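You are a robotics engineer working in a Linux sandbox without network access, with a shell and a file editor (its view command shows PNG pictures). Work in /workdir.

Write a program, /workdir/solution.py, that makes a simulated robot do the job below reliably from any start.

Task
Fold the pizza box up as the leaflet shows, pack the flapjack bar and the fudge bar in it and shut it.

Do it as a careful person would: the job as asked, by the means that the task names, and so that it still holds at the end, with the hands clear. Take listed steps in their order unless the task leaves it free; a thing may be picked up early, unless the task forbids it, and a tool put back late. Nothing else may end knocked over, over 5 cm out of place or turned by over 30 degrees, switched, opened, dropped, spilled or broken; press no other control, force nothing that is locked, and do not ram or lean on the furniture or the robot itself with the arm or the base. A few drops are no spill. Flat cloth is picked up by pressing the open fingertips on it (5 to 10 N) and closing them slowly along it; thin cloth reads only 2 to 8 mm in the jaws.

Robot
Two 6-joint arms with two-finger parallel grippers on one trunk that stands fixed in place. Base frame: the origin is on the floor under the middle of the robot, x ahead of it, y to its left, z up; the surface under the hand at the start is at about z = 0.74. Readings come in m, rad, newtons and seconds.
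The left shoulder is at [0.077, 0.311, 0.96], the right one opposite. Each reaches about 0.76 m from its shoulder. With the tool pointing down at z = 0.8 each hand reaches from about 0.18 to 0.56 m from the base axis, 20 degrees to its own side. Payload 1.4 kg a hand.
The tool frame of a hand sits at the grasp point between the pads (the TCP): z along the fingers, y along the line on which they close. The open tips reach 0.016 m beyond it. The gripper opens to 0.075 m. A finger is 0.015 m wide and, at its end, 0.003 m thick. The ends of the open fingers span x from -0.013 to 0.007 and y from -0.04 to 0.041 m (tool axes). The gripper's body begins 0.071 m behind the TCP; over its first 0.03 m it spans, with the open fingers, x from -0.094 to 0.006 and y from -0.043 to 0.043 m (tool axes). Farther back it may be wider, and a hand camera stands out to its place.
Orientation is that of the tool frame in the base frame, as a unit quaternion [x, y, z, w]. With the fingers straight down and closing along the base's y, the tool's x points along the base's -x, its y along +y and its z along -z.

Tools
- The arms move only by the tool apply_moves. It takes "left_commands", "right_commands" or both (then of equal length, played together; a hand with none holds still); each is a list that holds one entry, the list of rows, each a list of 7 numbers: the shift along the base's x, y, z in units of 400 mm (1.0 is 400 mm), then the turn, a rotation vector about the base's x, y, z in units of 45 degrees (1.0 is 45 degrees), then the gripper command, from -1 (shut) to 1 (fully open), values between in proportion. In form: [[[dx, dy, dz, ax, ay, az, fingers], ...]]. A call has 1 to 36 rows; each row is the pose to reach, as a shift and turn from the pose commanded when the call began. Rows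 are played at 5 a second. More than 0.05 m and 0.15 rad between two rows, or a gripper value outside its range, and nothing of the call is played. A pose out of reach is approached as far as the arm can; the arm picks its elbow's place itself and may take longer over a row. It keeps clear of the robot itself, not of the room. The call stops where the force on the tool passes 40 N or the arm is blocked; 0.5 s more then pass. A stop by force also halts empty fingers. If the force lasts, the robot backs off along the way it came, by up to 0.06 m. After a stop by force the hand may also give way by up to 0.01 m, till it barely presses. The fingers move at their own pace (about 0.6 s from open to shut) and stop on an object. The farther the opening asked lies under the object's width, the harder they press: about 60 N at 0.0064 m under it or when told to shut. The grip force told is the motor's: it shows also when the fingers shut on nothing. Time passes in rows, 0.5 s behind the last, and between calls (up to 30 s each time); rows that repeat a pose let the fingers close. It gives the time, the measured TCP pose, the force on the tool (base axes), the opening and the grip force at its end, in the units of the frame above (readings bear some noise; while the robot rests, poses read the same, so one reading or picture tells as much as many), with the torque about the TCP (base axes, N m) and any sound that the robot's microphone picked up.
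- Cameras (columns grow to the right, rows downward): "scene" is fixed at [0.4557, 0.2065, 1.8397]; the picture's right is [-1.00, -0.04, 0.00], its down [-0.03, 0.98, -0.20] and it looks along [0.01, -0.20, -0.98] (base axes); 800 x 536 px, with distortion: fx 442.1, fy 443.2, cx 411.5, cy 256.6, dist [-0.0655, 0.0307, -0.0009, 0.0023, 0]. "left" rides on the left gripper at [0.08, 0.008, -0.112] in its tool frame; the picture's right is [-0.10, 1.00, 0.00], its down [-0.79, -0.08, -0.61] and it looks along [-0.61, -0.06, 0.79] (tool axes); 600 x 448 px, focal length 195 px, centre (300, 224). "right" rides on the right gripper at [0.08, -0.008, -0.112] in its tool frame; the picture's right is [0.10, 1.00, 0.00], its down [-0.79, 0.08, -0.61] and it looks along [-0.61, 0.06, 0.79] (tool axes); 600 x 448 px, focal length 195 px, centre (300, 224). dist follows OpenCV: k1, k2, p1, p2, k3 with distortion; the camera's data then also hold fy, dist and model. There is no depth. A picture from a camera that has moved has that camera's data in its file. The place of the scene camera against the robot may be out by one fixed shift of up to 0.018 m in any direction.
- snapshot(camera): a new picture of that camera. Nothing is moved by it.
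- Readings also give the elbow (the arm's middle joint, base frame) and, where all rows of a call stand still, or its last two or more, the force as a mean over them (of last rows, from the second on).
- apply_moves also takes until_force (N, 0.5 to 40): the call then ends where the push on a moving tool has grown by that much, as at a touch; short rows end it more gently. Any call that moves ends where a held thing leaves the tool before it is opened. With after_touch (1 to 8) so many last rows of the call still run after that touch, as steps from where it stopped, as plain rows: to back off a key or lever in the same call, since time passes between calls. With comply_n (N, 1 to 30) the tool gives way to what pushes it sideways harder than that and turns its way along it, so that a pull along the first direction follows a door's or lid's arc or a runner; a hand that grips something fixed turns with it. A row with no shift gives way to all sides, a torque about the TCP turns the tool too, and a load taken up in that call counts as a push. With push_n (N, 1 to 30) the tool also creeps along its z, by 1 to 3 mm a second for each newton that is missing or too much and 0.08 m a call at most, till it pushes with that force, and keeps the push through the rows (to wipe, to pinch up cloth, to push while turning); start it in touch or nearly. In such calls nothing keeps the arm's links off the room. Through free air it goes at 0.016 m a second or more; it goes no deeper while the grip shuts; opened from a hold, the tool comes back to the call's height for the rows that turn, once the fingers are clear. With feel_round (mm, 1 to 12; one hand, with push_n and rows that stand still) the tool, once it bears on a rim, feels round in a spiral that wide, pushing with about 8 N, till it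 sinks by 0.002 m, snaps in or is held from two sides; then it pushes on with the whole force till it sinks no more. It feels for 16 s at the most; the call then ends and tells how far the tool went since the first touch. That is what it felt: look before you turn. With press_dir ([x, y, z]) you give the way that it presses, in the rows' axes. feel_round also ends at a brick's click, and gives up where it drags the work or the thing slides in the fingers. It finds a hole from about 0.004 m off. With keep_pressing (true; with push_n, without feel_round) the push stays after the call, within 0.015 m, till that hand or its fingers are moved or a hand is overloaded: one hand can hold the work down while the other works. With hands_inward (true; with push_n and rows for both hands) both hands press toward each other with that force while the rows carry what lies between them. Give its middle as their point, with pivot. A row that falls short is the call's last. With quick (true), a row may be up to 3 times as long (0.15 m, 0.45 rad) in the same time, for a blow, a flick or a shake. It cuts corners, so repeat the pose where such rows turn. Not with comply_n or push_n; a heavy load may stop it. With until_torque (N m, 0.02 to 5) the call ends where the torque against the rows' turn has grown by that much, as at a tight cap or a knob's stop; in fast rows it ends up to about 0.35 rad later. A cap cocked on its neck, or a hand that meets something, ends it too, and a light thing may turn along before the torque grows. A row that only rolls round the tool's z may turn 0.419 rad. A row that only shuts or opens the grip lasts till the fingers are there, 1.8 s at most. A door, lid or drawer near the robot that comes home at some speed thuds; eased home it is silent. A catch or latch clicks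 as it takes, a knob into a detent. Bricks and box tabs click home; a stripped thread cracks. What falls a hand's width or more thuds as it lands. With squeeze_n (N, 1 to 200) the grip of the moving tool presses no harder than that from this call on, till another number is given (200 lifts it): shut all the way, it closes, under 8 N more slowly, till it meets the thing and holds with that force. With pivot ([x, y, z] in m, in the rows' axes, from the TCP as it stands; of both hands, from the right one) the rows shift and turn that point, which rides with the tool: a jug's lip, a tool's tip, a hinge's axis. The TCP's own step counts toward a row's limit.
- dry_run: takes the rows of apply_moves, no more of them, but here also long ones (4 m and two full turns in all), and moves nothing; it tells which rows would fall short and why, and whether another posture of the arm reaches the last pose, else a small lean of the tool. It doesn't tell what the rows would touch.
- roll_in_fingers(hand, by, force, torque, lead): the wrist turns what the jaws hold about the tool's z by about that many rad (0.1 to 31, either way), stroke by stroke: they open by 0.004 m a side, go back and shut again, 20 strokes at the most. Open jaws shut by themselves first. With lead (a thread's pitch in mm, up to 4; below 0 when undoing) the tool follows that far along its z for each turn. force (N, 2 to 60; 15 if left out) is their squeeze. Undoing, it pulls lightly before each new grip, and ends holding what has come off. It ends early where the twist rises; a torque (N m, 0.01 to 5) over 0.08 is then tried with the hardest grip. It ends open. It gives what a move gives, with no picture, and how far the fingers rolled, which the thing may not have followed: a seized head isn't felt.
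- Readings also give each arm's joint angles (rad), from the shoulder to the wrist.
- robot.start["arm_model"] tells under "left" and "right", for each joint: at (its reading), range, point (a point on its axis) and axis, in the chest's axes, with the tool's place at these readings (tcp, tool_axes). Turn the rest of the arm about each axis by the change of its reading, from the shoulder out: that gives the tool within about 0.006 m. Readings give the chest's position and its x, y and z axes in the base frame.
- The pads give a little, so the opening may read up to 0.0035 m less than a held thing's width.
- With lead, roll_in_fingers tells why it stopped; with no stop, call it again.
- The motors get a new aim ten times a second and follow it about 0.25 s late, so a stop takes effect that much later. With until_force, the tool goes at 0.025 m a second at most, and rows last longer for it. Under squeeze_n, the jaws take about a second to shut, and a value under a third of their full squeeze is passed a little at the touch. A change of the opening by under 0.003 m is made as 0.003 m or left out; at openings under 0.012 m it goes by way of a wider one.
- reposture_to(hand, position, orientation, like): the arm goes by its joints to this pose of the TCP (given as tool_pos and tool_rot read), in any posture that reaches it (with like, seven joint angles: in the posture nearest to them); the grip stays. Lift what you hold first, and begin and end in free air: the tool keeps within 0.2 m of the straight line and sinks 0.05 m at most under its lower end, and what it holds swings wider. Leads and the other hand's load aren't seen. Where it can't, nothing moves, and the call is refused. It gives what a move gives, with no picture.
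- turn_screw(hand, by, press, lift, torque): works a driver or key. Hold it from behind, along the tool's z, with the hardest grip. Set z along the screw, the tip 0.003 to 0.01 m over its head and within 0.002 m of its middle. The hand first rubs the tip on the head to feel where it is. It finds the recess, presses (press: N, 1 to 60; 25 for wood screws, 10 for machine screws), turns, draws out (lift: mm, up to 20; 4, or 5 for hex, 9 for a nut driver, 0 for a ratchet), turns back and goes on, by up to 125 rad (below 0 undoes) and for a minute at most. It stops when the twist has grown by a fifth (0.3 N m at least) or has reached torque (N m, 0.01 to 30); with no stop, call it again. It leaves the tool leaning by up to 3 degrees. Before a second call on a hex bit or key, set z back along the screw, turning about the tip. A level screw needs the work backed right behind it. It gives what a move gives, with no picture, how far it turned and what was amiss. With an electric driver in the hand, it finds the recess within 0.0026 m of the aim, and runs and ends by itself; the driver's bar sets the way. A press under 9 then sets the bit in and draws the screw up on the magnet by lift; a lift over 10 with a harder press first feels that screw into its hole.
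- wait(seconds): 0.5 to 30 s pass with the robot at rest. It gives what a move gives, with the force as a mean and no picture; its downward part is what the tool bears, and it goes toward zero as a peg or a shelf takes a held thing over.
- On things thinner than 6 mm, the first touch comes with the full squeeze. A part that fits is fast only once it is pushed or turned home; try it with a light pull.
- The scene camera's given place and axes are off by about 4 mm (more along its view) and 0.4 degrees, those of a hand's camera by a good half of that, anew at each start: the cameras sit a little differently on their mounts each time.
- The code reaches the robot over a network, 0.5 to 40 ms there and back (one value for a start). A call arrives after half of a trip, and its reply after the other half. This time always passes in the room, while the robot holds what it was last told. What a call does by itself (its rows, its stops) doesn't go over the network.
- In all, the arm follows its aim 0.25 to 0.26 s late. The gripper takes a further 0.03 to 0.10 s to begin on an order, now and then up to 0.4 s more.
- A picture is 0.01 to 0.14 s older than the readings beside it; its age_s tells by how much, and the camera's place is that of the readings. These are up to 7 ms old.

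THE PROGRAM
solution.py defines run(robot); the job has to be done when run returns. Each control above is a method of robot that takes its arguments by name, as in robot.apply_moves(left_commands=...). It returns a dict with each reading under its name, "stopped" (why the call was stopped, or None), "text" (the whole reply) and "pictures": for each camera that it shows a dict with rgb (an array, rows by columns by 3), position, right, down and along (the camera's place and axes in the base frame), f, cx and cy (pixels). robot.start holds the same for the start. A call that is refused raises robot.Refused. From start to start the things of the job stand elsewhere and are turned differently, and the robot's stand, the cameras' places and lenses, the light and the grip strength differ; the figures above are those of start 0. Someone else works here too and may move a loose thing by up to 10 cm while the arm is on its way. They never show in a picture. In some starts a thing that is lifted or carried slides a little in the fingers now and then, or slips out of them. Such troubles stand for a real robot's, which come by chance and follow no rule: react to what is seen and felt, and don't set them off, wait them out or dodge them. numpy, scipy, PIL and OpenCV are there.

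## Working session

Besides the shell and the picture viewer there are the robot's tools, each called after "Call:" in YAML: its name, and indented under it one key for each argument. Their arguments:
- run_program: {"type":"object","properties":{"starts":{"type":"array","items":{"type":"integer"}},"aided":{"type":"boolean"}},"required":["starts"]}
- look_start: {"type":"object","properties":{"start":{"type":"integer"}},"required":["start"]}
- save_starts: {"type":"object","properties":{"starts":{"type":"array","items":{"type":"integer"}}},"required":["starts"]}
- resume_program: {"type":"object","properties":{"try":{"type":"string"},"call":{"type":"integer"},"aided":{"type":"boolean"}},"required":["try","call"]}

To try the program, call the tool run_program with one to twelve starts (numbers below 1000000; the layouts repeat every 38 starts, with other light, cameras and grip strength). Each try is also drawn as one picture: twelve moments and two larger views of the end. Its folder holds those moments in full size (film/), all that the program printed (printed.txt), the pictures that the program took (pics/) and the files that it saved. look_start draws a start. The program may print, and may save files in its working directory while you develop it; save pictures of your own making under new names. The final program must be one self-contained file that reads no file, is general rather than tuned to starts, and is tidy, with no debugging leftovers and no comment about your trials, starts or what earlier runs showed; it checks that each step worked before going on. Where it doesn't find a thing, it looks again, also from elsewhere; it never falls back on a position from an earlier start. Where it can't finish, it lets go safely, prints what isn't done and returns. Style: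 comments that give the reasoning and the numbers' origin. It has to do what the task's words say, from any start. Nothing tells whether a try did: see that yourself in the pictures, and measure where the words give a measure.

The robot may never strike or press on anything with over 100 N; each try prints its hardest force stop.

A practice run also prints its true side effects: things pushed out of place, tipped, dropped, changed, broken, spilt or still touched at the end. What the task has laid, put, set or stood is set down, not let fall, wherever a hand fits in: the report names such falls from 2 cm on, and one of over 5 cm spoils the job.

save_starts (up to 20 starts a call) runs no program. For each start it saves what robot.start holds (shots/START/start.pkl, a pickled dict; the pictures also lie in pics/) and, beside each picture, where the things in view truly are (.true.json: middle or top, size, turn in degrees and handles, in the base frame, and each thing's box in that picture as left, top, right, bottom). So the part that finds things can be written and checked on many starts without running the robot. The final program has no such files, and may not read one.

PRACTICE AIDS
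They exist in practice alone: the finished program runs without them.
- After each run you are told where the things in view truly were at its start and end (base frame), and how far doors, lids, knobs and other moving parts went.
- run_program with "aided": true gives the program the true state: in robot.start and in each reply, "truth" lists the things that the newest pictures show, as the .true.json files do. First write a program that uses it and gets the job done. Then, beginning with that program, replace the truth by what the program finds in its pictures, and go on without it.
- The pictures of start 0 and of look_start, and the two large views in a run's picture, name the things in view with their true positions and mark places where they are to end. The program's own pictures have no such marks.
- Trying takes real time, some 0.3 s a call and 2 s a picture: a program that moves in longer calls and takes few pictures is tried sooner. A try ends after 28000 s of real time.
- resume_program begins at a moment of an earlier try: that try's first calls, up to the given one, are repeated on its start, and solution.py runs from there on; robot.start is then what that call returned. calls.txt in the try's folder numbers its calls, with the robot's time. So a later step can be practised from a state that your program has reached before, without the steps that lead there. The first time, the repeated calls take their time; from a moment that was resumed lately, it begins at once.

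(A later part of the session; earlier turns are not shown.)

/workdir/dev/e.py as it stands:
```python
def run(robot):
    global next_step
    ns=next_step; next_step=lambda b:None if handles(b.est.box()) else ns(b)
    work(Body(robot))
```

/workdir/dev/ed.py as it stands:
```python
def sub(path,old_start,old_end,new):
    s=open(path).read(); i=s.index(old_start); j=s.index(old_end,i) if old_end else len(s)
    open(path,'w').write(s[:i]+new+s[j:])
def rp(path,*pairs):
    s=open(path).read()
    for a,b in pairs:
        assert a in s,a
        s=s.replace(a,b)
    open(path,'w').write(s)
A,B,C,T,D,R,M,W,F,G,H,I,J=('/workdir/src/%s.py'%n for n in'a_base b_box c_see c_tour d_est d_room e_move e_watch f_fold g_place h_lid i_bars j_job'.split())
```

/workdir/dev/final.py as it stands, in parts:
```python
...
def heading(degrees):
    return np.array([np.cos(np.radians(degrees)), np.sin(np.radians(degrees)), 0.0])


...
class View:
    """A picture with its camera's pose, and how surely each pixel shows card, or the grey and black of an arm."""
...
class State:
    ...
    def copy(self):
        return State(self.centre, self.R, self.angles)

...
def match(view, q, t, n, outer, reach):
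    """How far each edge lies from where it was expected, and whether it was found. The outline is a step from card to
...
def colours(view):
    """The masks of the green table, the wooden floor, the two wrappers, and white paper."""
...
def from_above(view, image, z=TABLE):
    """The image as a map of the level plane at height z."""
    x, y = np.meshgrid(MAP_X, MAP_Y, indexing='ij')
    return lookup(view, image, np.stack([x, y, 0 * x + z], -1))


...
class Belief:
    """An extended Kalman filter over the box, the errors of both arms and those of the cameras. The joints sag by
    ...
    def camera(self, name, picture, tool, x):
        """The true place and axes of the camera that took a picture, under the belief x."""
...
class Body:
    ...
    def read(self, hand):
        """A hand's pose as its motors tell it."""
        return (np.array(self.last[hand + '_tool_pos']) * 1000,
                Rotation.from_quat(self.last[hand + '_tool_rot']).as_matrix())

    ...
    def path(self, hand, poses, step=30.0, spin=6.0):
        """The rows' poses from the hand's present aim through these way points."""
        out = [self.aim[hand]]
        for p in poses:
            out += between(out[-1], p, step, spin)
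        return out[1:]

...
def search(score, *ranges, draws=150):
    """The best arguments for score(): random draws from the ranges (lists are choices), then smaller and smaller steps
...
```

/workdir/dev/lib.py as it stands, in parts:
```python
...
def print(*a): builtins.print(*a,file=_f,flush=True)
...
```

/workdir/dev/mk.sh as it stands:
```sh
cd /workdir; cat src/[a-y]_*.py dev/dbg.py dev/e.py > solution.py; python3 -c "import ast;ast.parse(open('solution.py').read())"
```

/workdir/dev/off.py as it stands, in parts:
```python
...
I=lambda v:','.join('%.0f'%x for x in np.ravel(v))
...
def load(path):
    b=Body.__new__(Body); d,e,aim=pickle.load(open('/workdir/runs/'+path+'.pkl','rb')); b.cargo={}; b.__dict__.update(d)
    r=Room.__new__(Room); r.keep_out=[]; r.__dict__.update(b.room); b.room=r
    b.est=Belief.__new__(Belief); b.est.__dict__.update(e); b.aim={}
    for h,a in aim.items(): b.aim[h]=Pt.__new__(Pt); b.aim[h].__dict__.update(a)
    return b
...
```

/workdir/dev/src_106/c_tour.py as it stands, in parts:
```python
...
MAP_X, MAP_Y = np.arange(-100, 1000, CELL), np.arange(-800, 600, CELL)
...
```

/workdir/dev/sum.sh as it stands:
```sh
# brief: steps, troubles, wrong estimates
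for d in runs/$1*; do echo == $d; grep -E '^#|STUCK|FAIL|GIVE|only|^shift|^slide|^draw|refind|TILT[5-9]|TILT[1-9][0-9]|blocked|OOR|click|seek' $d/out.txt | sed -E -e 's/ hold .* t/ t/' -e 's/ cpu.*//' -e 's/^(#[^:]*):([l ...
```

```bash
cd /workdir; cat src/c_tour.py; python3 - <<'E'
import glob,re,collections
D=collections.defaultdict(list)
for f in sorted(glob.glob('/workdir/runs/*/out.txt')):
    m=re.match(r'.*/(\d+)_start(\d+)/',f); 
    if int(m[1])<70: continue
    for l in open(f):
        if l.startswith('edge '): D[int(m[2])%38].append((int(m[1]),int(m[2]),l.split()[1])); break
for k in sorted(D): print(k,' '.join('%s'%e[2] for e in D[k]))
E
```

```text
# ---------------------------------------------------------------- finding things in the scene picture
CELL = 4.0
MAP_X, MAP_Y = np.arange(-100, 1000, CELL), np.arange(-800, 600, CELL)
BARS = ('flapjack', 'fudge')
BAR = np.array([110.0, 48.0, 17.0])
SHEET = np.array([420.0, 135.0, 265.0])
IN_REACH = np.hypot(*np.meshgrid(MAP_X - shoulder('left')[0], abs(MAP_Y) - shoulder('left')[1], indexing='ij')) < 830


def band(vw, hue, half, sat):
    """How surely each pixel has this hue (degrees, in View's sense) and at least this saturation."""
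    return (ramp(-abs(wrap(vw.hue - hue)), -half - 6, -half + 6) * ramp(vw.sat, 0.7 * sat, 1.2 * sat) * ramp(vw.val, 35, 60)).astype(np.float32)


def colours(vw):
    return {'table': band(vw, HUE - 58, 32, 0.16), 'floor': band(vw, HUE + 34, 15, 0.33) * (1 - ramp(vw.sat, 0.8, 1.0)).astype(np.float32),
            'flapjack': band(vw, 82, 14, 0.78), 'fudge': band(vw, -130, 22, 0.3),
            'white': ((1 - ramp(vw.sat, 0.13, 0.2)) * ramp(vw.val, 105, 140)).astype(np.float32)}


def lookup(vw, image, P):
    """The image's values at points of the room; 0 outside the picture."""
    flat = P.reshape(-1, P.shape[-2], 3)
    q = vw.px(flat)
    return (bil(image, q) * (vw.inside(q) & ((flat - vw.p) @ vw.R[:, 2] > 30))).reshape(P.shape[:-1]).astype(np.float32)


def from_above(vw, image, z=TABLE):
    x, y = np.meshgrid(MAP_X, MAP_Y, indexing='ij')
    return lookup(vw, image, np.stack([x, y, 0 * x + z], -1))


def stencil(polygons, yaw, half):
    out = np.zeros((2 * half + 1, 2 * half + 1), np.uint8)
    for P in polygons:
        q = (np.asarray(P) @ rot(Z, yaw)[:2, :2].T / CELL + half)[:, ::-1]
        cv2.fillPoly(out, [np.round(q * 16).astype(np.int32)], 1, shift=4)
    return out.astype(np.float32)


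def best_place(score_at, yaws):
    best = (-np.inf,)
    for yaw in yaws:
        s = score_at(yaw)
        i, j = np.unravel_index(s.argmax(), s.shape)
        best = max(best, (float(s[i, j]), MAP_X[i], MAP_Y[j], float(yaw)))
    return best


def correlate(image, kernel):
    return cv2.filter2D(image, -1, kernel, borderType=cv2.BORDER_CONSTANT)


def find_box(vw, st, yaws):
    """Share of the box that shows, and its place and heading: card inside the outline that it has from this camera, none around it."""
    C = colours(vw)
    card, bare = from_above(vw, vw.card), from_above(vw, np.maximum(C['table'], C['floor']))

    far = np.maximum(np.hypot(*np.meshgrid(MAP_X - st.c[0], MAP_Y - st.c[1], indexing='ij')) - 220, 0) / 400

    def score(yaw):
        F = State(st.c, rot(Z, yaw), st.ang).frames()
        corners = [F[n][1] + P @ F[n][0][:, :2].T - vw.p for n, P in zip(NAMES, POLY)]
        inner = stencil([(vw.p + P * (TABLE - vw.p[2]) / P[:, 2:] - st.c)[:, :2] for P in corners], 0, 110)
        rim = cv2.dilate(inner, np.ones((9, 9), np.uint8)) - inner
        return (correlate(card - 2 * bare, inner) - correlate(card, rim)) / inner.sum() - far

    rough = best_place(score, yaws)
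    return best_place(score, rough[3] + np.arange(-6, 7, 1.5))


def rectangle(a, b):
    return [[(a / 2, b / 2), (-a / 2, b / 2), (-a / 2, -b / 2), (a / 2, -b / 2)]]


def find_bar(vw, name):
    """A bar shows as a frame of its own colour round a white label, or, upside down, all in its colour.
    Seen at a slant, its near sides add to the outline."""
    C = colours(vw)
    own, white = (from_above(vw, C[k], TABLE + BAR[2]) * IN_REACH for k in (name, 'white'))

    def score(yaw, side):
        shifts = np.linspace(0, side @ rot(Z, yaw)[:2, :2], 3)
        label, top = (stencil(rectangle(BAR[0] - a, BAR[1] - b), yaw, 30) for a, b in ((26, 18), (0, 0)))
        whole, wider = (stencil(np.add(rectangle(BAR[0] + m, BAR[1] + m), shifts[:, None]), yaw, 30) for m in (0, 30))
        frame = top - label
        labelled = np.minimum(correlate(own, (2 * frame - label - 0.7 * (wider - whole)) / frame.sum()) / 2,
                              correlate(white, label / label.sum()) + 0.5)
        return np.maximum(labelled, 0.6 * correlate(own, (whole - 0.7 * (wider - whole)) / whole.sum()))

    _, x, y, yaw = best_place(lambda a: score(a, np.zeros(2)), np.arange(0, 180, 10))
    side = (vw.p[:2] - [x, y]) * BAR[2] / max(vw.p[2] - TABLE, 60)
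    return best_place(lambda a: score(a, side), yaw + np.arange(-14, 15, 2))


def find_edge(views):
    """The table's near edge as (heading of its inward normal, distance from the origin): table beyond, floor before."""
    table, floor = (np.max([from_above(vw, colours(vw)[k]) for vw in views], axis=0) for k in ('table', 'floor'))
    x, y = np.meshgrid(MAP_X, MAP_Y, indexing='ij')
    near = (np.hypot(x - 300, y) < 600)
    best = (-np.inf,)
    for az in np.arange(-90, 90, 0.5):
        n = heading(az)
        k = ((x * n[0] + y * n[1])[near] / 2 + 500).astype(int)
        a, b = (np.convolve(np.bincount(k, m[near], 1100), np.ones(20))[:1100] for m in (table, floor))
        s = np.minimum(a[20:] - a[:-20], 2 * (b[:-20] - b[20:]))
        best = max(best, (float(s.max()), float(az), (s.argmax() + 1 - 500) * 2.0))
    return best


def find_leaflet(vw):
    """Middle of the sheet's foot and the heading in which it leans back: white within its outline, none outside."""
    C = colours(vw)
    image = cv2.GaussianBlur(C['white'] - C['table'] - 0.3 * vw.card, (0, 0), 1.0)
    a, b = np.linspace(-0.47, 0.47, 14), np.linspace(0.04, 0.96, 8)

    def outline_points(m):
        s, t = m / SHEET[0], m / 297
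        return np.r_[np.c_[a, 0 * a - t], np.c_[0 * b + 0.5 + s, b], np.c_[0 * b - 0.5 - s, b]]

    def score(poses, m):
        def at(ab):
            back = np.c_[np.cos(np.radians(poses[:, 2])), np.sin(np.radians(poses[:, 2]))][:, None]
            xy = poses[:, None, :2] + back * ab[:, 1:] * SHEET[1] + back[..., ::-1] * [-1, 1] * ab[:, :1] * SHEET[0]
            return lookup(vw, image, np.dstack([xy, 0 * xy[..., 0] + TABLE + ab[:, 1] * SHEET[2]]))
        return (at(outline_points(-m)) - at(outline_points(m))).mean(1) + 0.5 * at(outline_points(-60)).mean(1)

    def grid(*ranges):
        return np.stack(np.meshgrid(*ranges), -1).reshape(-1, 3)

    poses = grid(np.arange(250, 900, 25.), np.arange(-650, 400, 25.), np.arange(-100, 60, 8.))
    found = []
    for pose in poses[np.argsort(-score(poses, 25))[:12]]:
        for step, m in ((6, 12), (2, 5)):
            r = np.arange(-3, 4.) * step
            near = pose + grid(r, r, r / 4)
            s = score(near, m)
            pose = near[s.argmax()]
        found.append((float(s.max()), *pose))
    return max(found)
0 -45,178 -45,178 -46,166
1 0,222 0,222 0,220 0,220 0,218
2 -30,308 -44,174 -10,226 38,478
3 -45,226 -45,226 -45,212
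4 -45,178 -45,178 -45,164 -45,164 -45,164
5 0,270 0,278 0,274
6 2,264 0,276 0,278
8 -45,226 -38,230 -45,226
9 -45,172 -45,172 -45,172 -45,168 -45,168 -45,168
10 -45,130 -45,130 -45,130 -45,130
11 -45,178 -45,178 -44,178
12 -41,224 -45,232 -44,230 -44,230
13 -44,124 -44,124 -43,142 -42,146
14 -1,180 0,178
15 -44,222 -45,226
16 0,214 0,214 1,226 0,210 0,210 0,222 0,220
17 0,278 0,270 0,278 0,270
18 -44,126 -45,118 -45,124 -44,126 -44,126
19 -45,122 -45,130
20 1,168 0,172
21 -45,178 -45,178 -45,174
22 -44,128 -44,128 -44,128 -44,128 -45,130
23 -45,122 -46,130 -44,126
24 -45,130 -45,130 -45,110
25 -45,178 -45,186 -38,198
26 0,282 0,282 0,280 0,278 13,150
27 -44,176 -44,172 -44,174 -45,178
28 -45,226 -45,226 -40,234 -45,226
29 -45,116 -44,130 -45,102
30 -43,130 -44,124
31 -36,276 -45,226
32 -45,164 -45,178 -45,178
33 -44,128 -45,122
34 -44,126 -45,130 -45,130
35 0,326 0,322
36 -44,128 -46,118 -44,124
37 2,278 0,276
```

View /workdir/runs/107_start116/pics/003_scene.png

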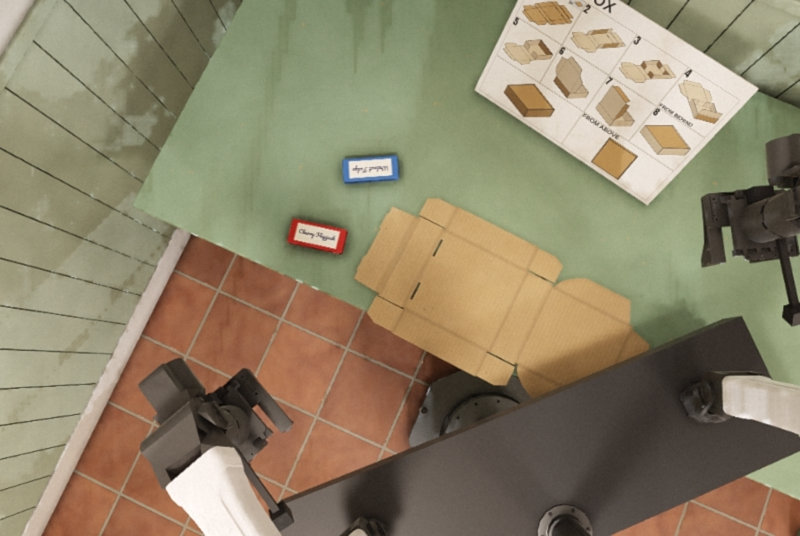

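```bash
cd /workdir; cat src/e_watch.py; grep -n "pickle.dump((vw.name" dev/dbg.py | cut -c1-600; sed -n 1,45p src/c_see.py; grep -n -A6 "^== find_edge" dev/notes*.txt
```

```text
# ---------------------------------------------------------------- keeping track of the box
CAMERA,GAZES=np.array([80.,0,-112]),np.array([unit(v) for v in([-0.2,0,0.98],[-0.33,0.4,0.87],[-0.33,-0.4,0.87])])
WIDE=(30,20,12,8,5,4,3)
def place_of(st): return np.array([*st.c[:2],azimuth(st.R[:,0])])
def placed(st,place): return State([*place[:2],TABLE],rot(Z,place[2]),st.ang)
def way(a,b):
    """The change of place and heading from a to b."""
    return np.array([b[0]-a[0],b[1]-a[1],wrap(b[2]-a[2])])
def leaning(h,p,tilt,side,roll):
    """Tool axes at p: fingers tilted away from the shoulder, tilted sideways, and rolled."""
    az=azimuth(p-shoulder(h)); return rot(heading(az),side)@pointing(az,tilt,roll)
def observe(b,camera,steady=True,options=({},)):
    """Take a picture and bring the belief up to date. Each option gives the ranges that some creases may now have; the one that fits best is taken.
    With `steady`, a box that has moved ends the step, whose plan no longer holds."""
    before=b.est.box(); vw=b.look(camera); b.eye=vw.p; prior=b.est; prior.loosen(creases=0.7); found=[]
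    for wide in(False,True):
        for ranges in(*options,*(d for d in b.doubts if d not in options)):
            est=copy.deepcopy(prior)
            for name,(low,high) in ranges.items(): est.expect(name,(low+high)/2,(high-low)/4.5+1)
            if wide: est.loosen(place=15,yaw=5,creases=5)
            seen=est.see(vw,WIDE,tries=8) if wide else est.see(vw)
            found.append((vw.score if seen else -1e6*(1+(seen is False))-len(found),seen,est))
            if seen and vw.share>0.88 and vw.miss<0.07*vw.count: break
        _,seen,b.est=max(found,key=lambda f:f[0])
        if seen is not False: break
    if seen: b.est.recheck(vw)
    record(b,vw,seen); st=b.est.box()
    if seen is False: raise Lost('the box is not as expected')
    if steady and np.linalg.norm(way(place_of(before),place_of(st))*[1,1,3])>25: raise Stuck('the box has moved')
    if steady and max(abs(st.ang[n]-before.ang[n]) for n in HINGES)>25: raise Stuck('a crease has given way')
    return st
def go_to_view(b,h,target,rolls=(-100,100),eyes=(),near=None):
    """Bring the hand's camera to where the target shows above the fingers, away from the places in `eyes`, or near a given one."""
    card=Card(b.est.box()); other=b.bulk(OTHER[h])
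    def pose(dx,dy,z,*lean):
        p=np.array([target[0]+dx,target[1]+dy,TABLE+z]); return Pt(p,leaning(h,p,*lean),OPEN)
    def score(*x):
        pt=pose(*x); eye=pt.point(CAMERA); sight=(target-eye)@pt.R; off=np.degrees(np.arccos(min((GAZES[:1 if near is None else 3]@unit(sight)).max(),1)))
        novel=min([np.linalg.norm(eye-e) for e in eyes]+[150]) if near is None else -2*np.linalg.norm(eye-near)
        return min(b.spare(h,pt,card,None,other),22)-0.25*max(off-8,0)-0.5*max(off-16,0)*(near is not None)-0.04*abs(np.linalg.norm(sight)-220)-0.05*np.hypot(*x[3:5])+0.08*novel
    b.travel(h,pose(*search(score,(-200,200),(-200,200),(70,190),(-15,45),(-25,25),rolls)[1]))
def panel_middle(st,name):
    R,t=st.frames()[name]; return t+R[:,:2]@POLY[NAMES.index(name)].mean(0)
def review(b,h):
    """See which of the outcomes (options as for observe) a step has had; look from elsewhere while a crease is unclear."""
    options=b.outcomes or({},); b.est.loosen(place=6,yaw=2,creases=1.5); eyes=[]; st=observe(b,h,False,options); b.outcomes=()
    for _ in range(4):
        unsure=[n for n in options[0] if b.est.doubt(n)>(4 if len(eyes)<2 else 7) and n!='top']
        if not unsure: break
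        eyes.append(b.eye); go_to_view(b,h,panel_middle(st,max(unsure,key=b.est.doubt)),eyes=eyes); st=observe(b,h,False)
    return st
def take_stock(b):
    """See what has come of a step that was broken off."""
    target=panel_middle(b.est.box(),next(iter(b.outcomes[0]),'base')); h='left' if target[1]>0 else 'right'
    b.travel(OTHER[h],rest_pose(OTHER[h])); go_to_view(b,h,target); b.est.loosen(place=10,yaw=4); review(b,h)
def scene_views(b):
    """Pictures of the scene camera, with the arms swung further aside each time, as they may hide what is looked for."""
    for swing in(20,65,-10):
        for h in HANDS:
            pt=rest_pose(h,swing)
            if np.linalg.norm(b.aim[h].tcp-pt.tcp)>5: b.go(h,pt,free=True)
        yield b.look('scene')
def calibrate(b,hands=HANDS):
    """Two pictures of the box with the wrist rolled either way tell a hand's errors from its camera's."""
    views=[]
    for h in hands:
        for rolls in((-75,-30),(30,75)):
            st=b.est.box(); go_to_view(b,h,st.c+st.R[:,0]*(50 if h=='left' else -60),rolls); views.append(b.look(h)); b.est.see(views[-1],WIDE,tries=10); record(b,views[-1],None)
        b.travel(h,rest_pose(h))
    return views
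def survey(b):
    """Find the blank, the bars, the leaflet and the table's edge."""
    finders={'blank':(0.6,lambda vw:find_box(vw,b.est.box(),np.arange(0,360,8))),'leaflet':(0.9,find_leaflet),**{n:(0.5,lambda vw,n=n:find_bar(vw,n)) for n in BARS}}
    found={n:(-np.inf,) for n in finders}; views=[]; b.est.locate((400,-130,0),30)
    for vw in scene_views(b):
        views.append(vw)
        for n,(enough,find) in finders.items():
            if found[n][0]<enough: found[n]=max(found[n],find(vw))
        if all(found[n][0]>=finders[n][0] for n in finders): break
    log('survey',len(views),*('%s %.2f %s'%(n[:4],v[0],I(v[1:])) for n,v in found.items()))
    views+=[b.look(h) for h in HANDS]
    if found['blank'][0]<0.15: found['blank']=max(map(finders['blank'][1],views[-2:]))
    if found['blank'][0]<0.15: raise Stuck('the blank was not found')
    b.est.locate(found['blank'][1:],8)
    b.room=Room(find_edge(views)[1:],found['leaflet'][1:],{n:found[n][1:] for n in BARS if found[n][0]>0.25})
    b.est.see(views[-3]); record(b,views[-3],None); views=views[:-2]+calibrate(b); b.room.edge=find_edge(views)[1:]; log('edge',I(b.room.edge))
    for n in list(b.room.bars): b.room.bars[n]=max(find_bar(b.est.view('scene',vw.pic,None),n) for vw in views if vw.name=='scene')[1:]
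def refind(b):
    """With the arms out of the way, find the box wherever it has got to, then see it from near."""
    st=b.est.box(); best=(-np.inf,)
    for vw in scene_views(b):
        for ranges in(*(b.outcomes or[{}]),*b.doubts):
            guess=st.copy(); guess.ang.update({n:np.mean(r) for n,r in ranges.items()})
            best=max(best,(*find_box(vw,guess,place_of(st)[2]+np.arange(-48,49,8)),ranges),key=lambda f:f[0])
        if best[0]>0.5: break
    log('refind %.2f'%best[0],I(best[1:4]),best[4])
    for n,free in zip(HINGES,b.est.free):
        low,high=best[4].get(n,(st.ang[n]-7,st.ang[n]+7))
        if free and abs(low+high)>6: b.est.expect(n,(low+high)/2,(high-low)/4.5+1)
    if best[0]>0.1: b.est.locate(best[1:4],8)
    calibrate(b,['right'])
66:    pickle.dump((vw.name,{**vw.pic,'rgb':cv2.imencode('.png',vw.pic['rgb'])[1],'grey':cv2.imencode('.png',(vw.grey*255).astype(np.uint8))[1],'edge':b.room.edge},vw.tool,[(x,P.astype(np.float32),a,k) for x,P,a,k in _priors[:3]],T and(place_of(T),T.ang)),open('v%03d.pkl'%_cnt[0],'wb'))
def hangs_on(name): return [] if name=='base' else [name]+hangs_on(PANELS[name][0])
ANC=np.array([[hinge in hangs_on(name) for hinge in HINGES] for name in NAMES],float)
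def bil(im,q):
    return cv2.remap(im,q[...,0].astype(np.float32),q[...,1].astype(np.float32),cv2.INTER_LINEAR,borderMode=cv2.BORDER_REPLICATE)
HUE=25.
TINTS=np.array([(-0.10,0.24),(0.18,0.37),(0.07,0.11)])
def cast_votes(rgb):
    """For each colour cast from -0.25 to 0.25 in both log ratios, how much of the picture then has the table's, the card's or a grey tint."""
    im=cv2.GaussianBlur(rgb.astype(np.float32),(0,0),1.5)[::2,::2]+4; L=np.log(im[(im.max(-1)>35)&(im.max(-1)<245)])
    counts=np.histogram2d(L[:,0]-L[:,1],L[:,1]-L[:,2],160,[(-0.8,0.8)]*2)[0]; counts=np.sqrt(cv2.GaussianBlur(counts,(0,0),2.5))
    return sum(counts[i-25:i+26,j-25:j+26] for i,j in np.round(TINTS*100+80).astype(int))
def balanced(rgb,votes):
    """The picture without the cast that has most votes. Burnt-out whites have no cast to begin with."""
    red,green=(np.array(np.unravel_index(votes.argmax(),votes.shape))-24.5)/100
    return np.where(rgb.min(-1,keepdims=True)>245,rgb,np.minimum(rgb*np.exp([-red,0,green])+0.5,255)).astype(np.uint8)
class View:
    def __init__(s,pic,name,tool):
        s.pic,s.name,s.tool=pic,name,tool; p,s.R=cam_of(pic); s.p=p*1000; s.room=None; s.count=s.miss=s.share=s.score=0
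        im=cv2.GaussianBlur(pic['rgb'].astype(np.float32),(0,0),0.7)+4
        a=np.log(im[...,0]/im[...,1]); b=np.log(im[...,1]/im[...,2])
        s.hue,s.sat,s.val=np.degrees(np.arctan2(a,b)),np.hypot(a,b),im.max(-1)
        s.lum=np.log(im[...,:2].mean(-1)+6); d=s.hue-HUE
        s.card=(ramp(d,-34,-10)*ramp(-d,-27,-13)*ramp(s.sat,0.14,0.28)*ramp(s.val,45,80)).astype(np.float32)
        s.grey=(1-ramp(s.sat,0.12,0.2)*ramp(s.val,45,75)).astype(np.float32)
    def hide(s,centres,radii):
        """Mark where the balls of an arm show; its dark faces take on the card's colour, so colour alone doesn't tell."""
        depth=(centres-s.p)@s.R[:,2]; ok=depth>np.maximum(radii+10,0.3*np.linalg.norm(centres-s.p,axis=1))
        for (x,y),r in zip(s.px(centres[ok]),radii[ok]*s.pic['f']/depth[ok]): cv2.circle(s.grey,(round(x),round(y)),round(r+2),1,-1)
    def ground(s,q):
        """Where the rays through these pixels meet the table's plane."""
        rays=np.c_[(q-[s.pic['cx'],s.pic['cy']])/s.pic['f'],np.ones(len(q))]@s.R.T; return s.p+rays*((TABLE-s.p[2])/np.minimum(rays[:,2:],-1e-3))
    def telling(s,q):
        """Whether an edge would show at these pixels: not next to an arm, nor against the floor, which may have the card's colour."""
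        return (bil(s.grey,q[None])[0]<0.5)&(s.room is None or s.room.on_table(s.ground(q))>0)
    def px(s,P): return pix(s.pic,(P-s.p)@s.R)
    def inside(s,q,m=2):
        H,W=s.card.shape; return (q[...,0]>m)&(q[...,0]<W-1-m)&(q[...,1]>m)&(q[...,1]<H-1-m)
class State:
    def __init__(s,c,R,ang=None): s.c=np.array(c,float); s.R=np.array(R); s.ang={n:0. for n in HINGES}; s.ang.update(ang or {})
    def copy(s): return State(s.c,s.R,s.ang)
    def frames(s): return {n:(s.R@R,s.c+s.R@t) for n,(R,t) in frames(s.ang).items()}
def outline(st,vw,F=None):
    "edge samples that show in this view"
    F=F or st.frames(); idx=SAMP[:,0].astype(int)
    Rs=np.array([F[n][0] for n in NAMES])[idx]; ts=np.array([F[n][1] for n in NAMES])[idx]
dev/notes1.txt:117:== find_edge s=scores
dev/notes1.txt-118-== find_leaflet
dev/notes1.txt-119-== arm_pose e=errors ax=axes pts=points
dev/notes1.txt-120-The shift and the turn by which a hand with these errors truly lies off the pose that its motors tell.
dev/notes1.txt-121-== Belief
dev/notes1.txt-122-An extended Kalman filter over the box, the errors of both arms and those of the cameras. The joints sag by degrees and the cameras sit askew, so the box itself serves as the calibration target.
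dev/notes1.txt-123-== Belief.__init__
```

```bash
cd /workdir; cat > dev/t71.py <<'E'
exec(open('/workdir/dev/off.py').read())
import os,re
out={}
for d in sorted(glob.glob('/workdir/runs/*_start*')):
    m=re.match(r'.*/(\d+)_start(\d+)',d)
    if int(m[1])<70 or not os.path.exists(d+'/v006.pkl'): continue
    txt=open(d+'/out.txt').read()
    if not txt.startswith('survey') or '\nedge ' not in txt: continue
    recs=[pickle.load(open(d+'/v%03d.pkl'%i,'rb')) for i in range(1,7)]
    x=recs[5][3][0][0] if recs[5][3] else None
    est=Belief(); maps=[]
    for name,pic,tool,pri,T in recs[:5]:
        pic=dict(pic); pic['rgb']=cv2.imdecode(pic['rgb'],1); vw=View(pic,name,tool)
        if x is not None and len(x)==len(est.x): vw.p,vw.R=est.camera(name,pic,tool,x)
        C=colours(vw); maps.append(np.array([from_above(vw,a) for a in(C['table'],C['floor'],vw.card)]))
    out[(int(m[1]),int(m[2]))]=((np.array(maps)*255).astype(np.uint8),re.search(r'\nedge (\S+)',txt)[1])
pickle.dump(out,open('/workdir/dev/edges.pkl','wb')); print(len(out))
E
time python3 dev/t71.py; cat > dev/t72.py <<'E'
import pickle,cv2,numpy as np
D=pickle.load(open('/workdir/dev/edges.pkl','rb'))
ims=[]
for k in D:
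    if k[1]%38==2 or D[k][1] in('13,150','-36,276','-38,198','-45,102'):
        M=D[k][0].max(0); im=np.dstack([M[2]//2,M[0],M[1]]).copy(); im=cv2.resize(im,None,fx=1.1,fy=1.1); cv2.putText(im,str(k)+D[k][1],(3,14),0,0.5,(255,255,255),1); ims.append(im)
while len(ims)%3: ims.append(ims[0]*0)
cv2.imwrite('/workdir/view/a.jpg',np.vstack([np.hstack(ims[i:i+3]) for i in range(0,len(ims),3)]))
E
python3 dev/t72.py
```

```text
Traceback (most recent call last):
  File "/workdir/dev/t71.py", line 11, in <module>
    est=Belief(); maps=[]
TypeError: Belief.__init__() missing 1 required positional argument: 'start'

real	0m0.346s
user	0m0.478s
sys	0m0.036s
Traceback (most recent call last):
  File "/workdir/dev/t72.py", line 2, in <module>
    D=pickle.load(open('/workdir/dev/edges.pkl','rb'))
                  ~~~~^^^^^^^^^^^^^^^^^^^^^^^^^^^^^^^
FileNotFoundError: [Errno 2] No such file or directory: '/workdir/dev/edges.pkl'
```

View /workdir/view/a.jpg

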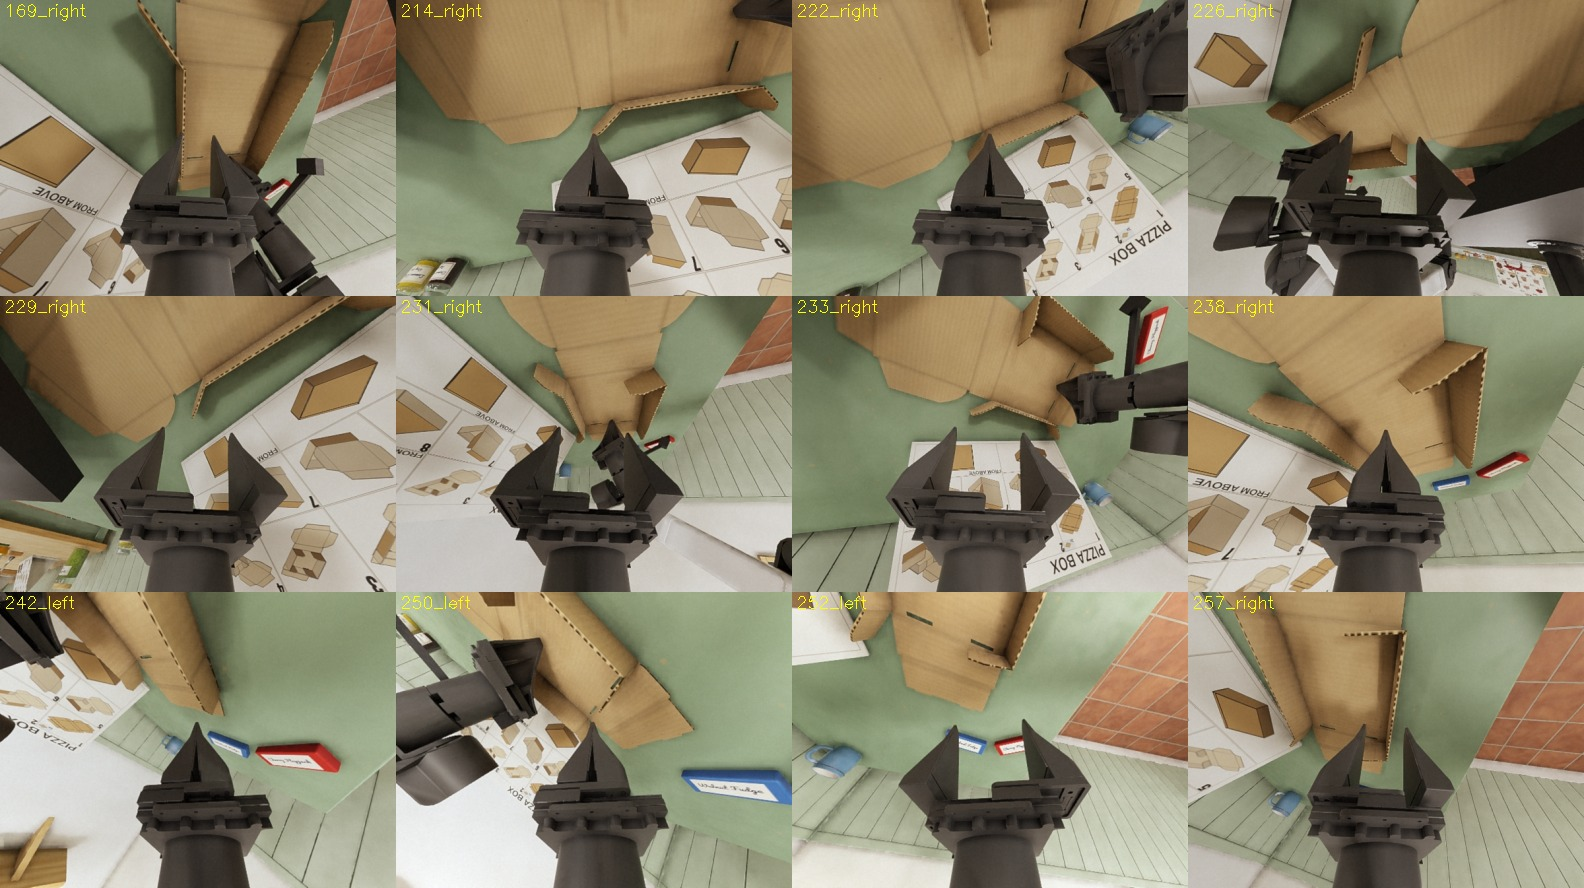

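```bash
cd /workdir; sed -i 's/est=Belief(); maps=\[\]/est=EST; maps=[]/; s/^out={}/out={}; EST=body(0).est/' dev/t71.py; grep -n -A8 "def camera" src/d_est.py; time python3 dev/t71.py; python3 dev/t72.py
```

```text
47:    def camera(s,name,pic,tool,x):
48-        p,R=cam_of(pic); p=p*1000
49-        if name=='scene': return p+x[SCENE:SCENE+3],turn(x[SCENE+3:])@R
50-        tp,tR=s.true(name,*tool,x); o=ARM[name]; M=tR@turn(x[o+9:o+12])@tool[1].T
51-        return tp+tR@x[o+6:o+9]+M@(p-tool[0]),M@R
52-    def view(s,name,pic,tool):
53-        vw=View(pic,name,tool); vw.p,vw.R=s.camera(name,pic,tool,s.x); return vw
54-    def see(s,vw,ranges=(20,14,9,6,4,3),tries=5):
55-        """Take in a picture. True: it fits. False: it shows that the box is not as believed. None: too little of the box shows."""
119
real	0m29.210s
user	0m26.349s
sys	0m1.032s
```

View /workdir/view/a.jpg

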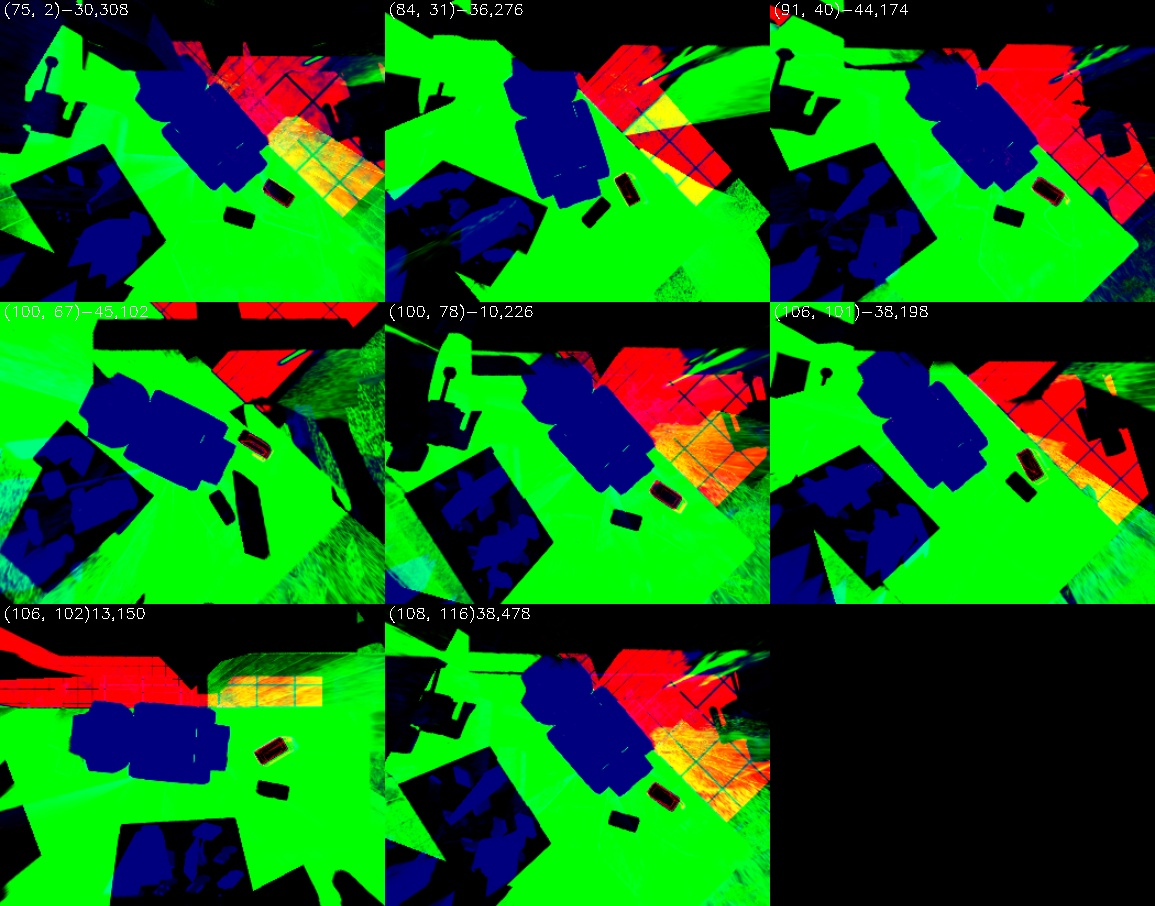

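```bash
cd /workdir; cat > dev/t73.py <<'E'
exec(open('/workdir/dev/off.py').read())
import collections
D=pickle.load(open('/workdir/dev/edges.pkl','rb'))
x,y=np.meshgrid(MAP_X,MAP_Y,indexing='ij'); near=np.hypot(x-300,y)<600
AZ=np.arange(-90,90,0.5); K=[((x*heading(a)[0]+y*heading(a)[1])[near]/2+500).astype(int) for a in AZ]
def edge(table,floor,mask,lam):
    if mask: table=table*(1-floor)
    best=(-np.inf,); t,f=table[near],floor[near]
    for az,k in zip(AZ,K):
        a,b=(np.convolve(np.bincount(k,m,1100),np.ones(20))[:1100] for m in(t,f))
        past=np.cumsum(b[::-1])[::-1][20:]/20
        s=np.minimum(a[20:]-a[:-20],2*(b[:-20]-b[20:]))-lam*past
        best=max(best,(float(s.max()),float(az),(s.argmax()+1-500)*2.0))
    return best[1:]
R={}
for k,(M,old) in D.items():
    M=M.max(0)/255.; R[k]=[edge(M[0],M[1],*o) for o in((0,0),(1,0),(1,0.25),(1,1))]
by=collections.defaultdict(list)
for k in R: by[k[1]%38].append(k)
errs=[]
for L,ks in sorted(by.items()):
    true=np.median([R[k][2] for k in ks],0); true[0]=45*np.round(true[0]/45); true[1]=50*np.round((true[1]-25)/50)+25
    P=true[1]*heading(true[0])+np.outer([-100,400] if true[0] else [-300,300],heading(true[0]+90))
    for k in ks:
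        e=[abs(P@heading(a)-d).max() for a,d in R[k]]; errs.append(e)
        if max(e[1:])>16 or e[0]>40: print(L,k,I(true),[I(r) for r in R[k]],I(e))
print(np.percentile(errs,[50,90,97,100],axis=0))
E
time python3 dev/t73.py
```

```text
1 (93, 39) 0,225 ['10,128', '0,220', '0,220', '-19,392'] 146,8,8,277
1 (96, 39) 0,225 ['0,222', '0,220', '0,220', '-19,392'] 3,8,8,277
2 (75, 2) -45,175 ['-30,314', '-45,178', '-45,178', '-45,178'] 170,3,3,3
2 (100, 78) -45,175 ['-9,228', '-45,178', '-45,178', '-45,178'] 149,3,3,3
2 (108, 116) -45,175 ['39,480', '-45,178', '-45,178', '-45,178'] 561,3,3,3
6 (75, 6) 0,275 ['2,260', '2,264', '2,264', '2,264'] 25,19,19,19
8 (91, 46) -45,225 ['-38,230', '-44,224', '-44,224', '-44,224'] 42,8,8,8
13 (93, 51) -45,125 ['-42,146', '-42,146', '-42,146', '-42,146'] 27,27,27,27
13 (96, 51) -45,125 ['-42,144', '-42,144', '-42,144', '-42,144'] 24,24,24,24
25 (106, 101) -45,175 ['-38,202', '-45,178', '-45,178', '-45,178'] 42,3,3,3
26 (106, 102) 0,275 ['12,154', '0,272', '0,272', '0,272'] 179,6,6,6
31 (84, 31) -45,225 ['-36,272', '-45,226', '-45,226', '-45,226'] 67,1,1,1
[[  5.    4.5   4.5   4.5]
 [ 24.4   8.1   8.1   9. ]
 [147.1  15.   15.   21.4]
 [561.2  27.3  27.3 276.9]]
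real	0m32.005s
user	0m32.045s
sys	0m0.156s
```

```bash
cd /workdir; python3 - <<'E'
exec(open('/workdir/dev/ed.py').read())
rp(T,('''    """The table's near edge as (heading of its inward normal, distance from the origin): table beyond, floor before."""
''','''    """The table's near edge as (heading of its inward normal, distance from the origin): table beyond, floor before.
    From low down, the wall past that edge shows in the table's colour; where any camera sees the floor, there is no table."""
'''),("for k in ('table', 'floor'))\n    x, y","for k in ('table', 'floor'))\n    table = table * (1 - floor)\n    x, y"))
E
: > dev/e.py; sh dev/mk.sh; python3 - <<'E'
import glob,re,collections,numpy as np
D=collections.defaultdict(list)
for f in sorted(glob.glob('/workdir/runs/*/out.txt')):
    m=re.match(r'.*/(\d+)_start(\d+)/',f)
    if int(m[1])<80: continue
    l=open(f).readline().split()
    if l and l[0]=='survey': D[int(m[2])%38].append(((int(m[1]),int(m[2])),int(l[1]),{l[i]:(float(l[i+1]),np.array(l[i+2].split(','),float)) for i in range(2,len(l),3)}))
low=collections.defaultdict(list)
for L in sorted(D):
    for n in('blan','leaf','flap','fudg'):
        med=np.median([r[2][n][1] for r in D[L]],0)
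        for k,nv,r in D[L]:
            e=r[n][1]-med; e[2]=(e[2]+90)%180-90; low[n].append((r[n][0],k))
            if np.hypot(*e[:2])>22 or abs(e[2])>8: print(L,k,nv,n,r[n][0],r[n][1],med)
for n in low: print(n,sorted(low[n])[:6])
E
```

```text
12 (80, 12) 1 blan 0.87 [ 360. -204.   46.] [ 384. -194.   47.]
12 (91, 50) 3 flap 0.01 [504.  56. 116.] [538. -12. 136.]
12 (80, 12) 1 fudg 0.74 [ 660. -164.  158.] [ 684. -156.  154.]
22 (106, 98) 1 blan 0.63 [ 320. -140.   46.] [ 332. -112.   46.]
22 (106, 98) 1 leaf 1.53 [ 422. -380.  -50.] [ 432. -350.  -48.]
blan [(0.54, (99, 74)), (0.55, (100, 74)), (0.58, (91, 50)), (0.61, (93, 62)), (0.61, (106, 100)), (0.63, (83, 24))]
leaf [(1.28, (100, 84)), (1.3, (83, 27)), (1.32, (80, 14)), (1.34, (91, 48)), (1.34, (93, 48)), (1.34, (96, 48))]
flap [(0.01, (91, 50)), (0.36, (99, 67)), (0.4, (100, 67)), (0.45, (93, 62)), (0.5, (91, 44)), (0.5, (93, 63))]
fudg [(0.36, (80, 15)), (0.42, (91, 50)), (0.45, (93, 54)), (0.45, (99, 70)), (0.49, (83, 25)), (0.52, (84, 28))]
```

```bash
cd /workdir; sh dev/sum.sh 106_start98 70; sh dev/sum.sh 106_start88 70;  sh dev/sum.sh 106_start60 70; grep -B12 -A3 STUCK runs/106_start98/out.txt | cut -c1-150
```

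```text
== runs/106_start98
#clear away the fudge 0 t32;#clear away the fudge 0 t62;#clear away the flapjack 0 t66;seek flapjack 0.65 708,-196,166 true 711,-198,748,163,0;#clear away the flapjack 0 t100;#pinch side- 13r t100;pinch side+ only 4 leaflet 95;shift 316,-122,47 -> 395,-80,60;#pinch side+ 12r t157;#crease side+ 14l t207;#crease side- 15r t234;STUCK a crease has given way;#crease side- 15r t261;turn bear+ only -0 leaflet 25;shift 402,-80,60 -> 440,-95,38;STUCK a crease has given way;turn bear+ only -1 leaflet 25;shift 401,-80,60 -> 440,-5,60;#crease side+ 15l t385;#turn bear+ 7r t431;#turn bear- 12r t477;#turn fear+ 12l t506;turn fear- only -5 leaflet 50;shift 440,-7,60 -> 410,10,68;turn fear- only 1 leaflet 51;shift 416,6,67 -> 380,-20,75;#turn fear- 7l t618;#lift inner 12l t655;#true side+ 13r t713;true side- only 11 leaflet 4;shift 398,-35,78 -> 410,-50,60;#true side- 14r t762;roll the front only 1 leaflet 36;shift 416,-49,60 -> 410,-95,52;#roll the front 7l t821;click, click;lift the flap only -13 leaflet 38;shift 411,-88,53 -> 440,25,75;#lift the flap 8r t948;#fold the back 8r t976;#lay the lid back 14r t1016;pinch wing+ only 0 leaflet 22;shift 440,16,74 -> 485,40,60;#pinch wing+ 11r t1055;#pinch wing+ 12r t1151;#pinch wing- 13r t1169;#crease wing+ 10l t1210;#crease wing- 12r t1238;pinch flap only -8 leaflet 106;shift 469,43,58 -> 455,40,82;#pinch flap 11r t1290;#crease wing- 13r t1309;#raise the lid 11r t1340;#pack the flapjack 0 t1385;#pack the flapjack 0 t1410;#pack the fudge 0 t1432;#shut the lid 9r t1461;#check the lid 0 t1520;
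The box is folded, packed and shut.
== runs/106_start88
#clear away the flapjack 0 t41;seek flapjack 0.41 640,204,42 true 649,211,748,-137,0;seek flapjack 0.39 640,204,42 true 649,211,748,-137,0;seek flapjack 0.13 640,164,154 true 649,211,748,-137,0;seek flapjack 0.61 636,196,42 true 649,211,748,-137,0;#clear away the flapjack 0 t93;#clear away the fudge 0 t103;seek fudge 0.27 720,-244,30 true 683,-236,748,-35,0;seek fudge 0.26 680,-220,0 true 683,-236,748,-35,0;seek fudge 0.59 676,-240,150 true 683,-236,748,-35,0;#clear away the fudge 0 t143;#pinch side- 13r t148;#pinch side+ 10r t192;#crease side+ 11r t243;#crease side+ 14l t272;#crease side- 15r t305;turn bear+ only -17 leaflet 123;shift 367,-201,49 -> 425,-65,38;#turn bear+ 5r t401;#turn bear- 8r t458;#turn fear+ 12l t487;turn fear- only -6 leaflet 174;shift 426,-67,38 -> 425,-95,68;#turn fear- 9l t571;#lift inner 5l t614;#true side+ 11l t682;#true side+ 10l t717;#true side- 13r t731;roll the front only 3 leaflet 35;shift 436,-98,70 -> 395,-110,52;#lift inner 4l t793;#roll the front 9l t816;3x OOR right other arm;#true side+ 15l t887;#true side- 14r t910;#roll the front 13l t943;12x OOR right posture;3x OOR right joint 3;3x OOR right joint 4;#roll the front 12l t1091;click, click;lift the flap only -13 leaflet 128;shift 395,-110,53 -> 455,-5,75;#lift the flap 12r t1206;#fold the back 12r t1229;#lay the lid back 14r t1268;pinch wing+ only -5 leaflet 51;shift 452,-11,74 -> 485,40,60;#pinch wing+ 13r t1308;#pinch wing- 13r t1375;#crease wing+ 13l t1425;OOR left other arm;#crease wing- 15r t1454;#true bear- 9r t1485;#crease wing- 14r t1526;pinch flap only -6 leaflet 152;shift 482,39,59 -> 455,-5,82;#pinch flap 12r t1579;#raise the lid 4r t1597;#pack the flapjack 0 t1636;#pack the fudge 0 t1668;seek fudge 0.46 684,-264,0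 true 688,-261,748,3,0;#pack the fudge 0 t1702;#shut the lid 13r t1734;#check the lid 0 t1793;
The box is folded, packed and shut.
== runs/106_start60
#clear away the fudge 0 t32;#clear away the fudge 0 t60;#clear away the flapjack 0 t64;seek flapjack 0.69 644,208,26 true 651,208,748,-154,0;#clear away the flapjack 0 t96;#pinch side- 13r t96;pinch side+ only 4 leaflet 89;shift 320,-115,47 -> 395,-65,60;#pinch side+ 12r t152;#crease side+ 15l t205;#crease side- 14r t230;turn bear+ only 0 leaflet 24;shift 399,-72,58 -> 425,-5,68;#crease side- 14r t323;turn bear+ only 3 leaflet 24;shift 424,-6,67 -> 425,-35,30;#turn bear+ 8r t395;#turn bear- 6r t437;#turn fear+ 12l t463;turn fear- only -0 leaflet 131;shift 432,-35,31 -> 380,-35,68;#turn fear- 7l t547;#lift inner 11l t581;lift inner only 10 leaflet -1;shift 399,-46,71 -> 425,-35,60;#lift inner 9l t644;#lift inner 8l t748;#true side+ 10l t783;#true side- 13r t806;roll the front only 0 leaflet 7;shift 431,-52,62 -> 410,-95,52;#turn fear- 13l t888;#true side+ 13l t914;#true side- 14r t939;#roll the front 7l t961;click, click;OOR right joint 4;lift the flap only -13 leaflet 21;shift 413,-92,53 -> 425,40,75;#lift the flap 5r t1066;#fold the back 8r t1089;#lay the lid back 14r t1128;pinch wing+ only -9 leaflet 41;shift 419,49,75 -> 485,55,60;#pinch wing+ 6r t1163;#true bear- 11r t1225;#pinch wing- 13r t1270;#crease wing+ 12l t1331;#crease wing- 15r t1356;pinch flap only -6 leaflet 86;shift 472,61,62 -> 425,40,82;#pinch flap 11r t1406;#raise the lid 5r t1425;#pack the flapjack 0 t1472;#pack the fudge 0 t1504;#shut the lid 10r t1534;#check the lid 0 t1591;
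The box is folded, packed and shut.
    hold r -80,-33,-2 e -4,7,-4 F -6,5,28 w0/44 | 
  v18l  0.91/148  
    at130 l 33,70,35 e 5,5,1 F 1,6,4 w34/0 | side+=117
    8 l 33,59,26 e 9,5,0 F 1,9,6 w34/1 | side+=136 fear+=-4 bear+=-4
    held l 33,58,26 e 10,5,0 F 1,7,7 w34/1 | 
  v19l  0.82/130 side+=80 fear+=-1 bear+=-1 ERR side+:94~1
@9 233.5
#crease side- 15:r,-1,-47,0,-9 hold 63,20,0,19,-15,41 t234 cpu37
  v20l  0.81/163  ERR side+:93~1
    hold l 67,24,-1 e 5,0,-4 F 2,1,20 w0/45 | 
   recheck wing+ 0 -> 98
  v21r  0.71/129  ERR side+:91~1 side-:65~1
STUCK a crease has given way
@10 260.7
#crease side- 15:r,-1,-44,-2,-11 hold 66,26,0,2,-14,96 t261 cpu39
  v22l  0.83/125  ERR side+:88~1 side-:66~1
--
    at85 r -45,-89,28 e -1,2,-12 F 5,-7,-3 w34/1 | side-=89
    at130 r -44,-65,27 e 0,-1,-6 F -3,-4,1 w34/1 | side-=128
    8 r -43,-57,20 e 2,0,-6 F 1,-10,10 w34/2 | side-=142 fear-=-14 bear-=-14
    held r -43,-56,19 e 2,1,-7 F 0,-9,8 w34/2 | side-=144 fear-=-20 bear-=-20
  v24r  0.81/142 side-=84 fear-=-7 bear-=-7 ERR side+:87~2 side-:80~1 fear-:-21~14
  v25r  0.86/150  ERR side+:86~2
@11 292.1
turn bear+ only -0 leaflet 25
  places 15 best 5
shift 402,-80,60 -> 440,-95,38 4:s,l,-1,-2,1,0 side+ 1
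   recheck wing+ 95 -> 3
  v26l  0.75/128  
STUCK a crease has given way
@12 336.7
turn bear+ only -1 leaflet 25
  places 10 best 7
```

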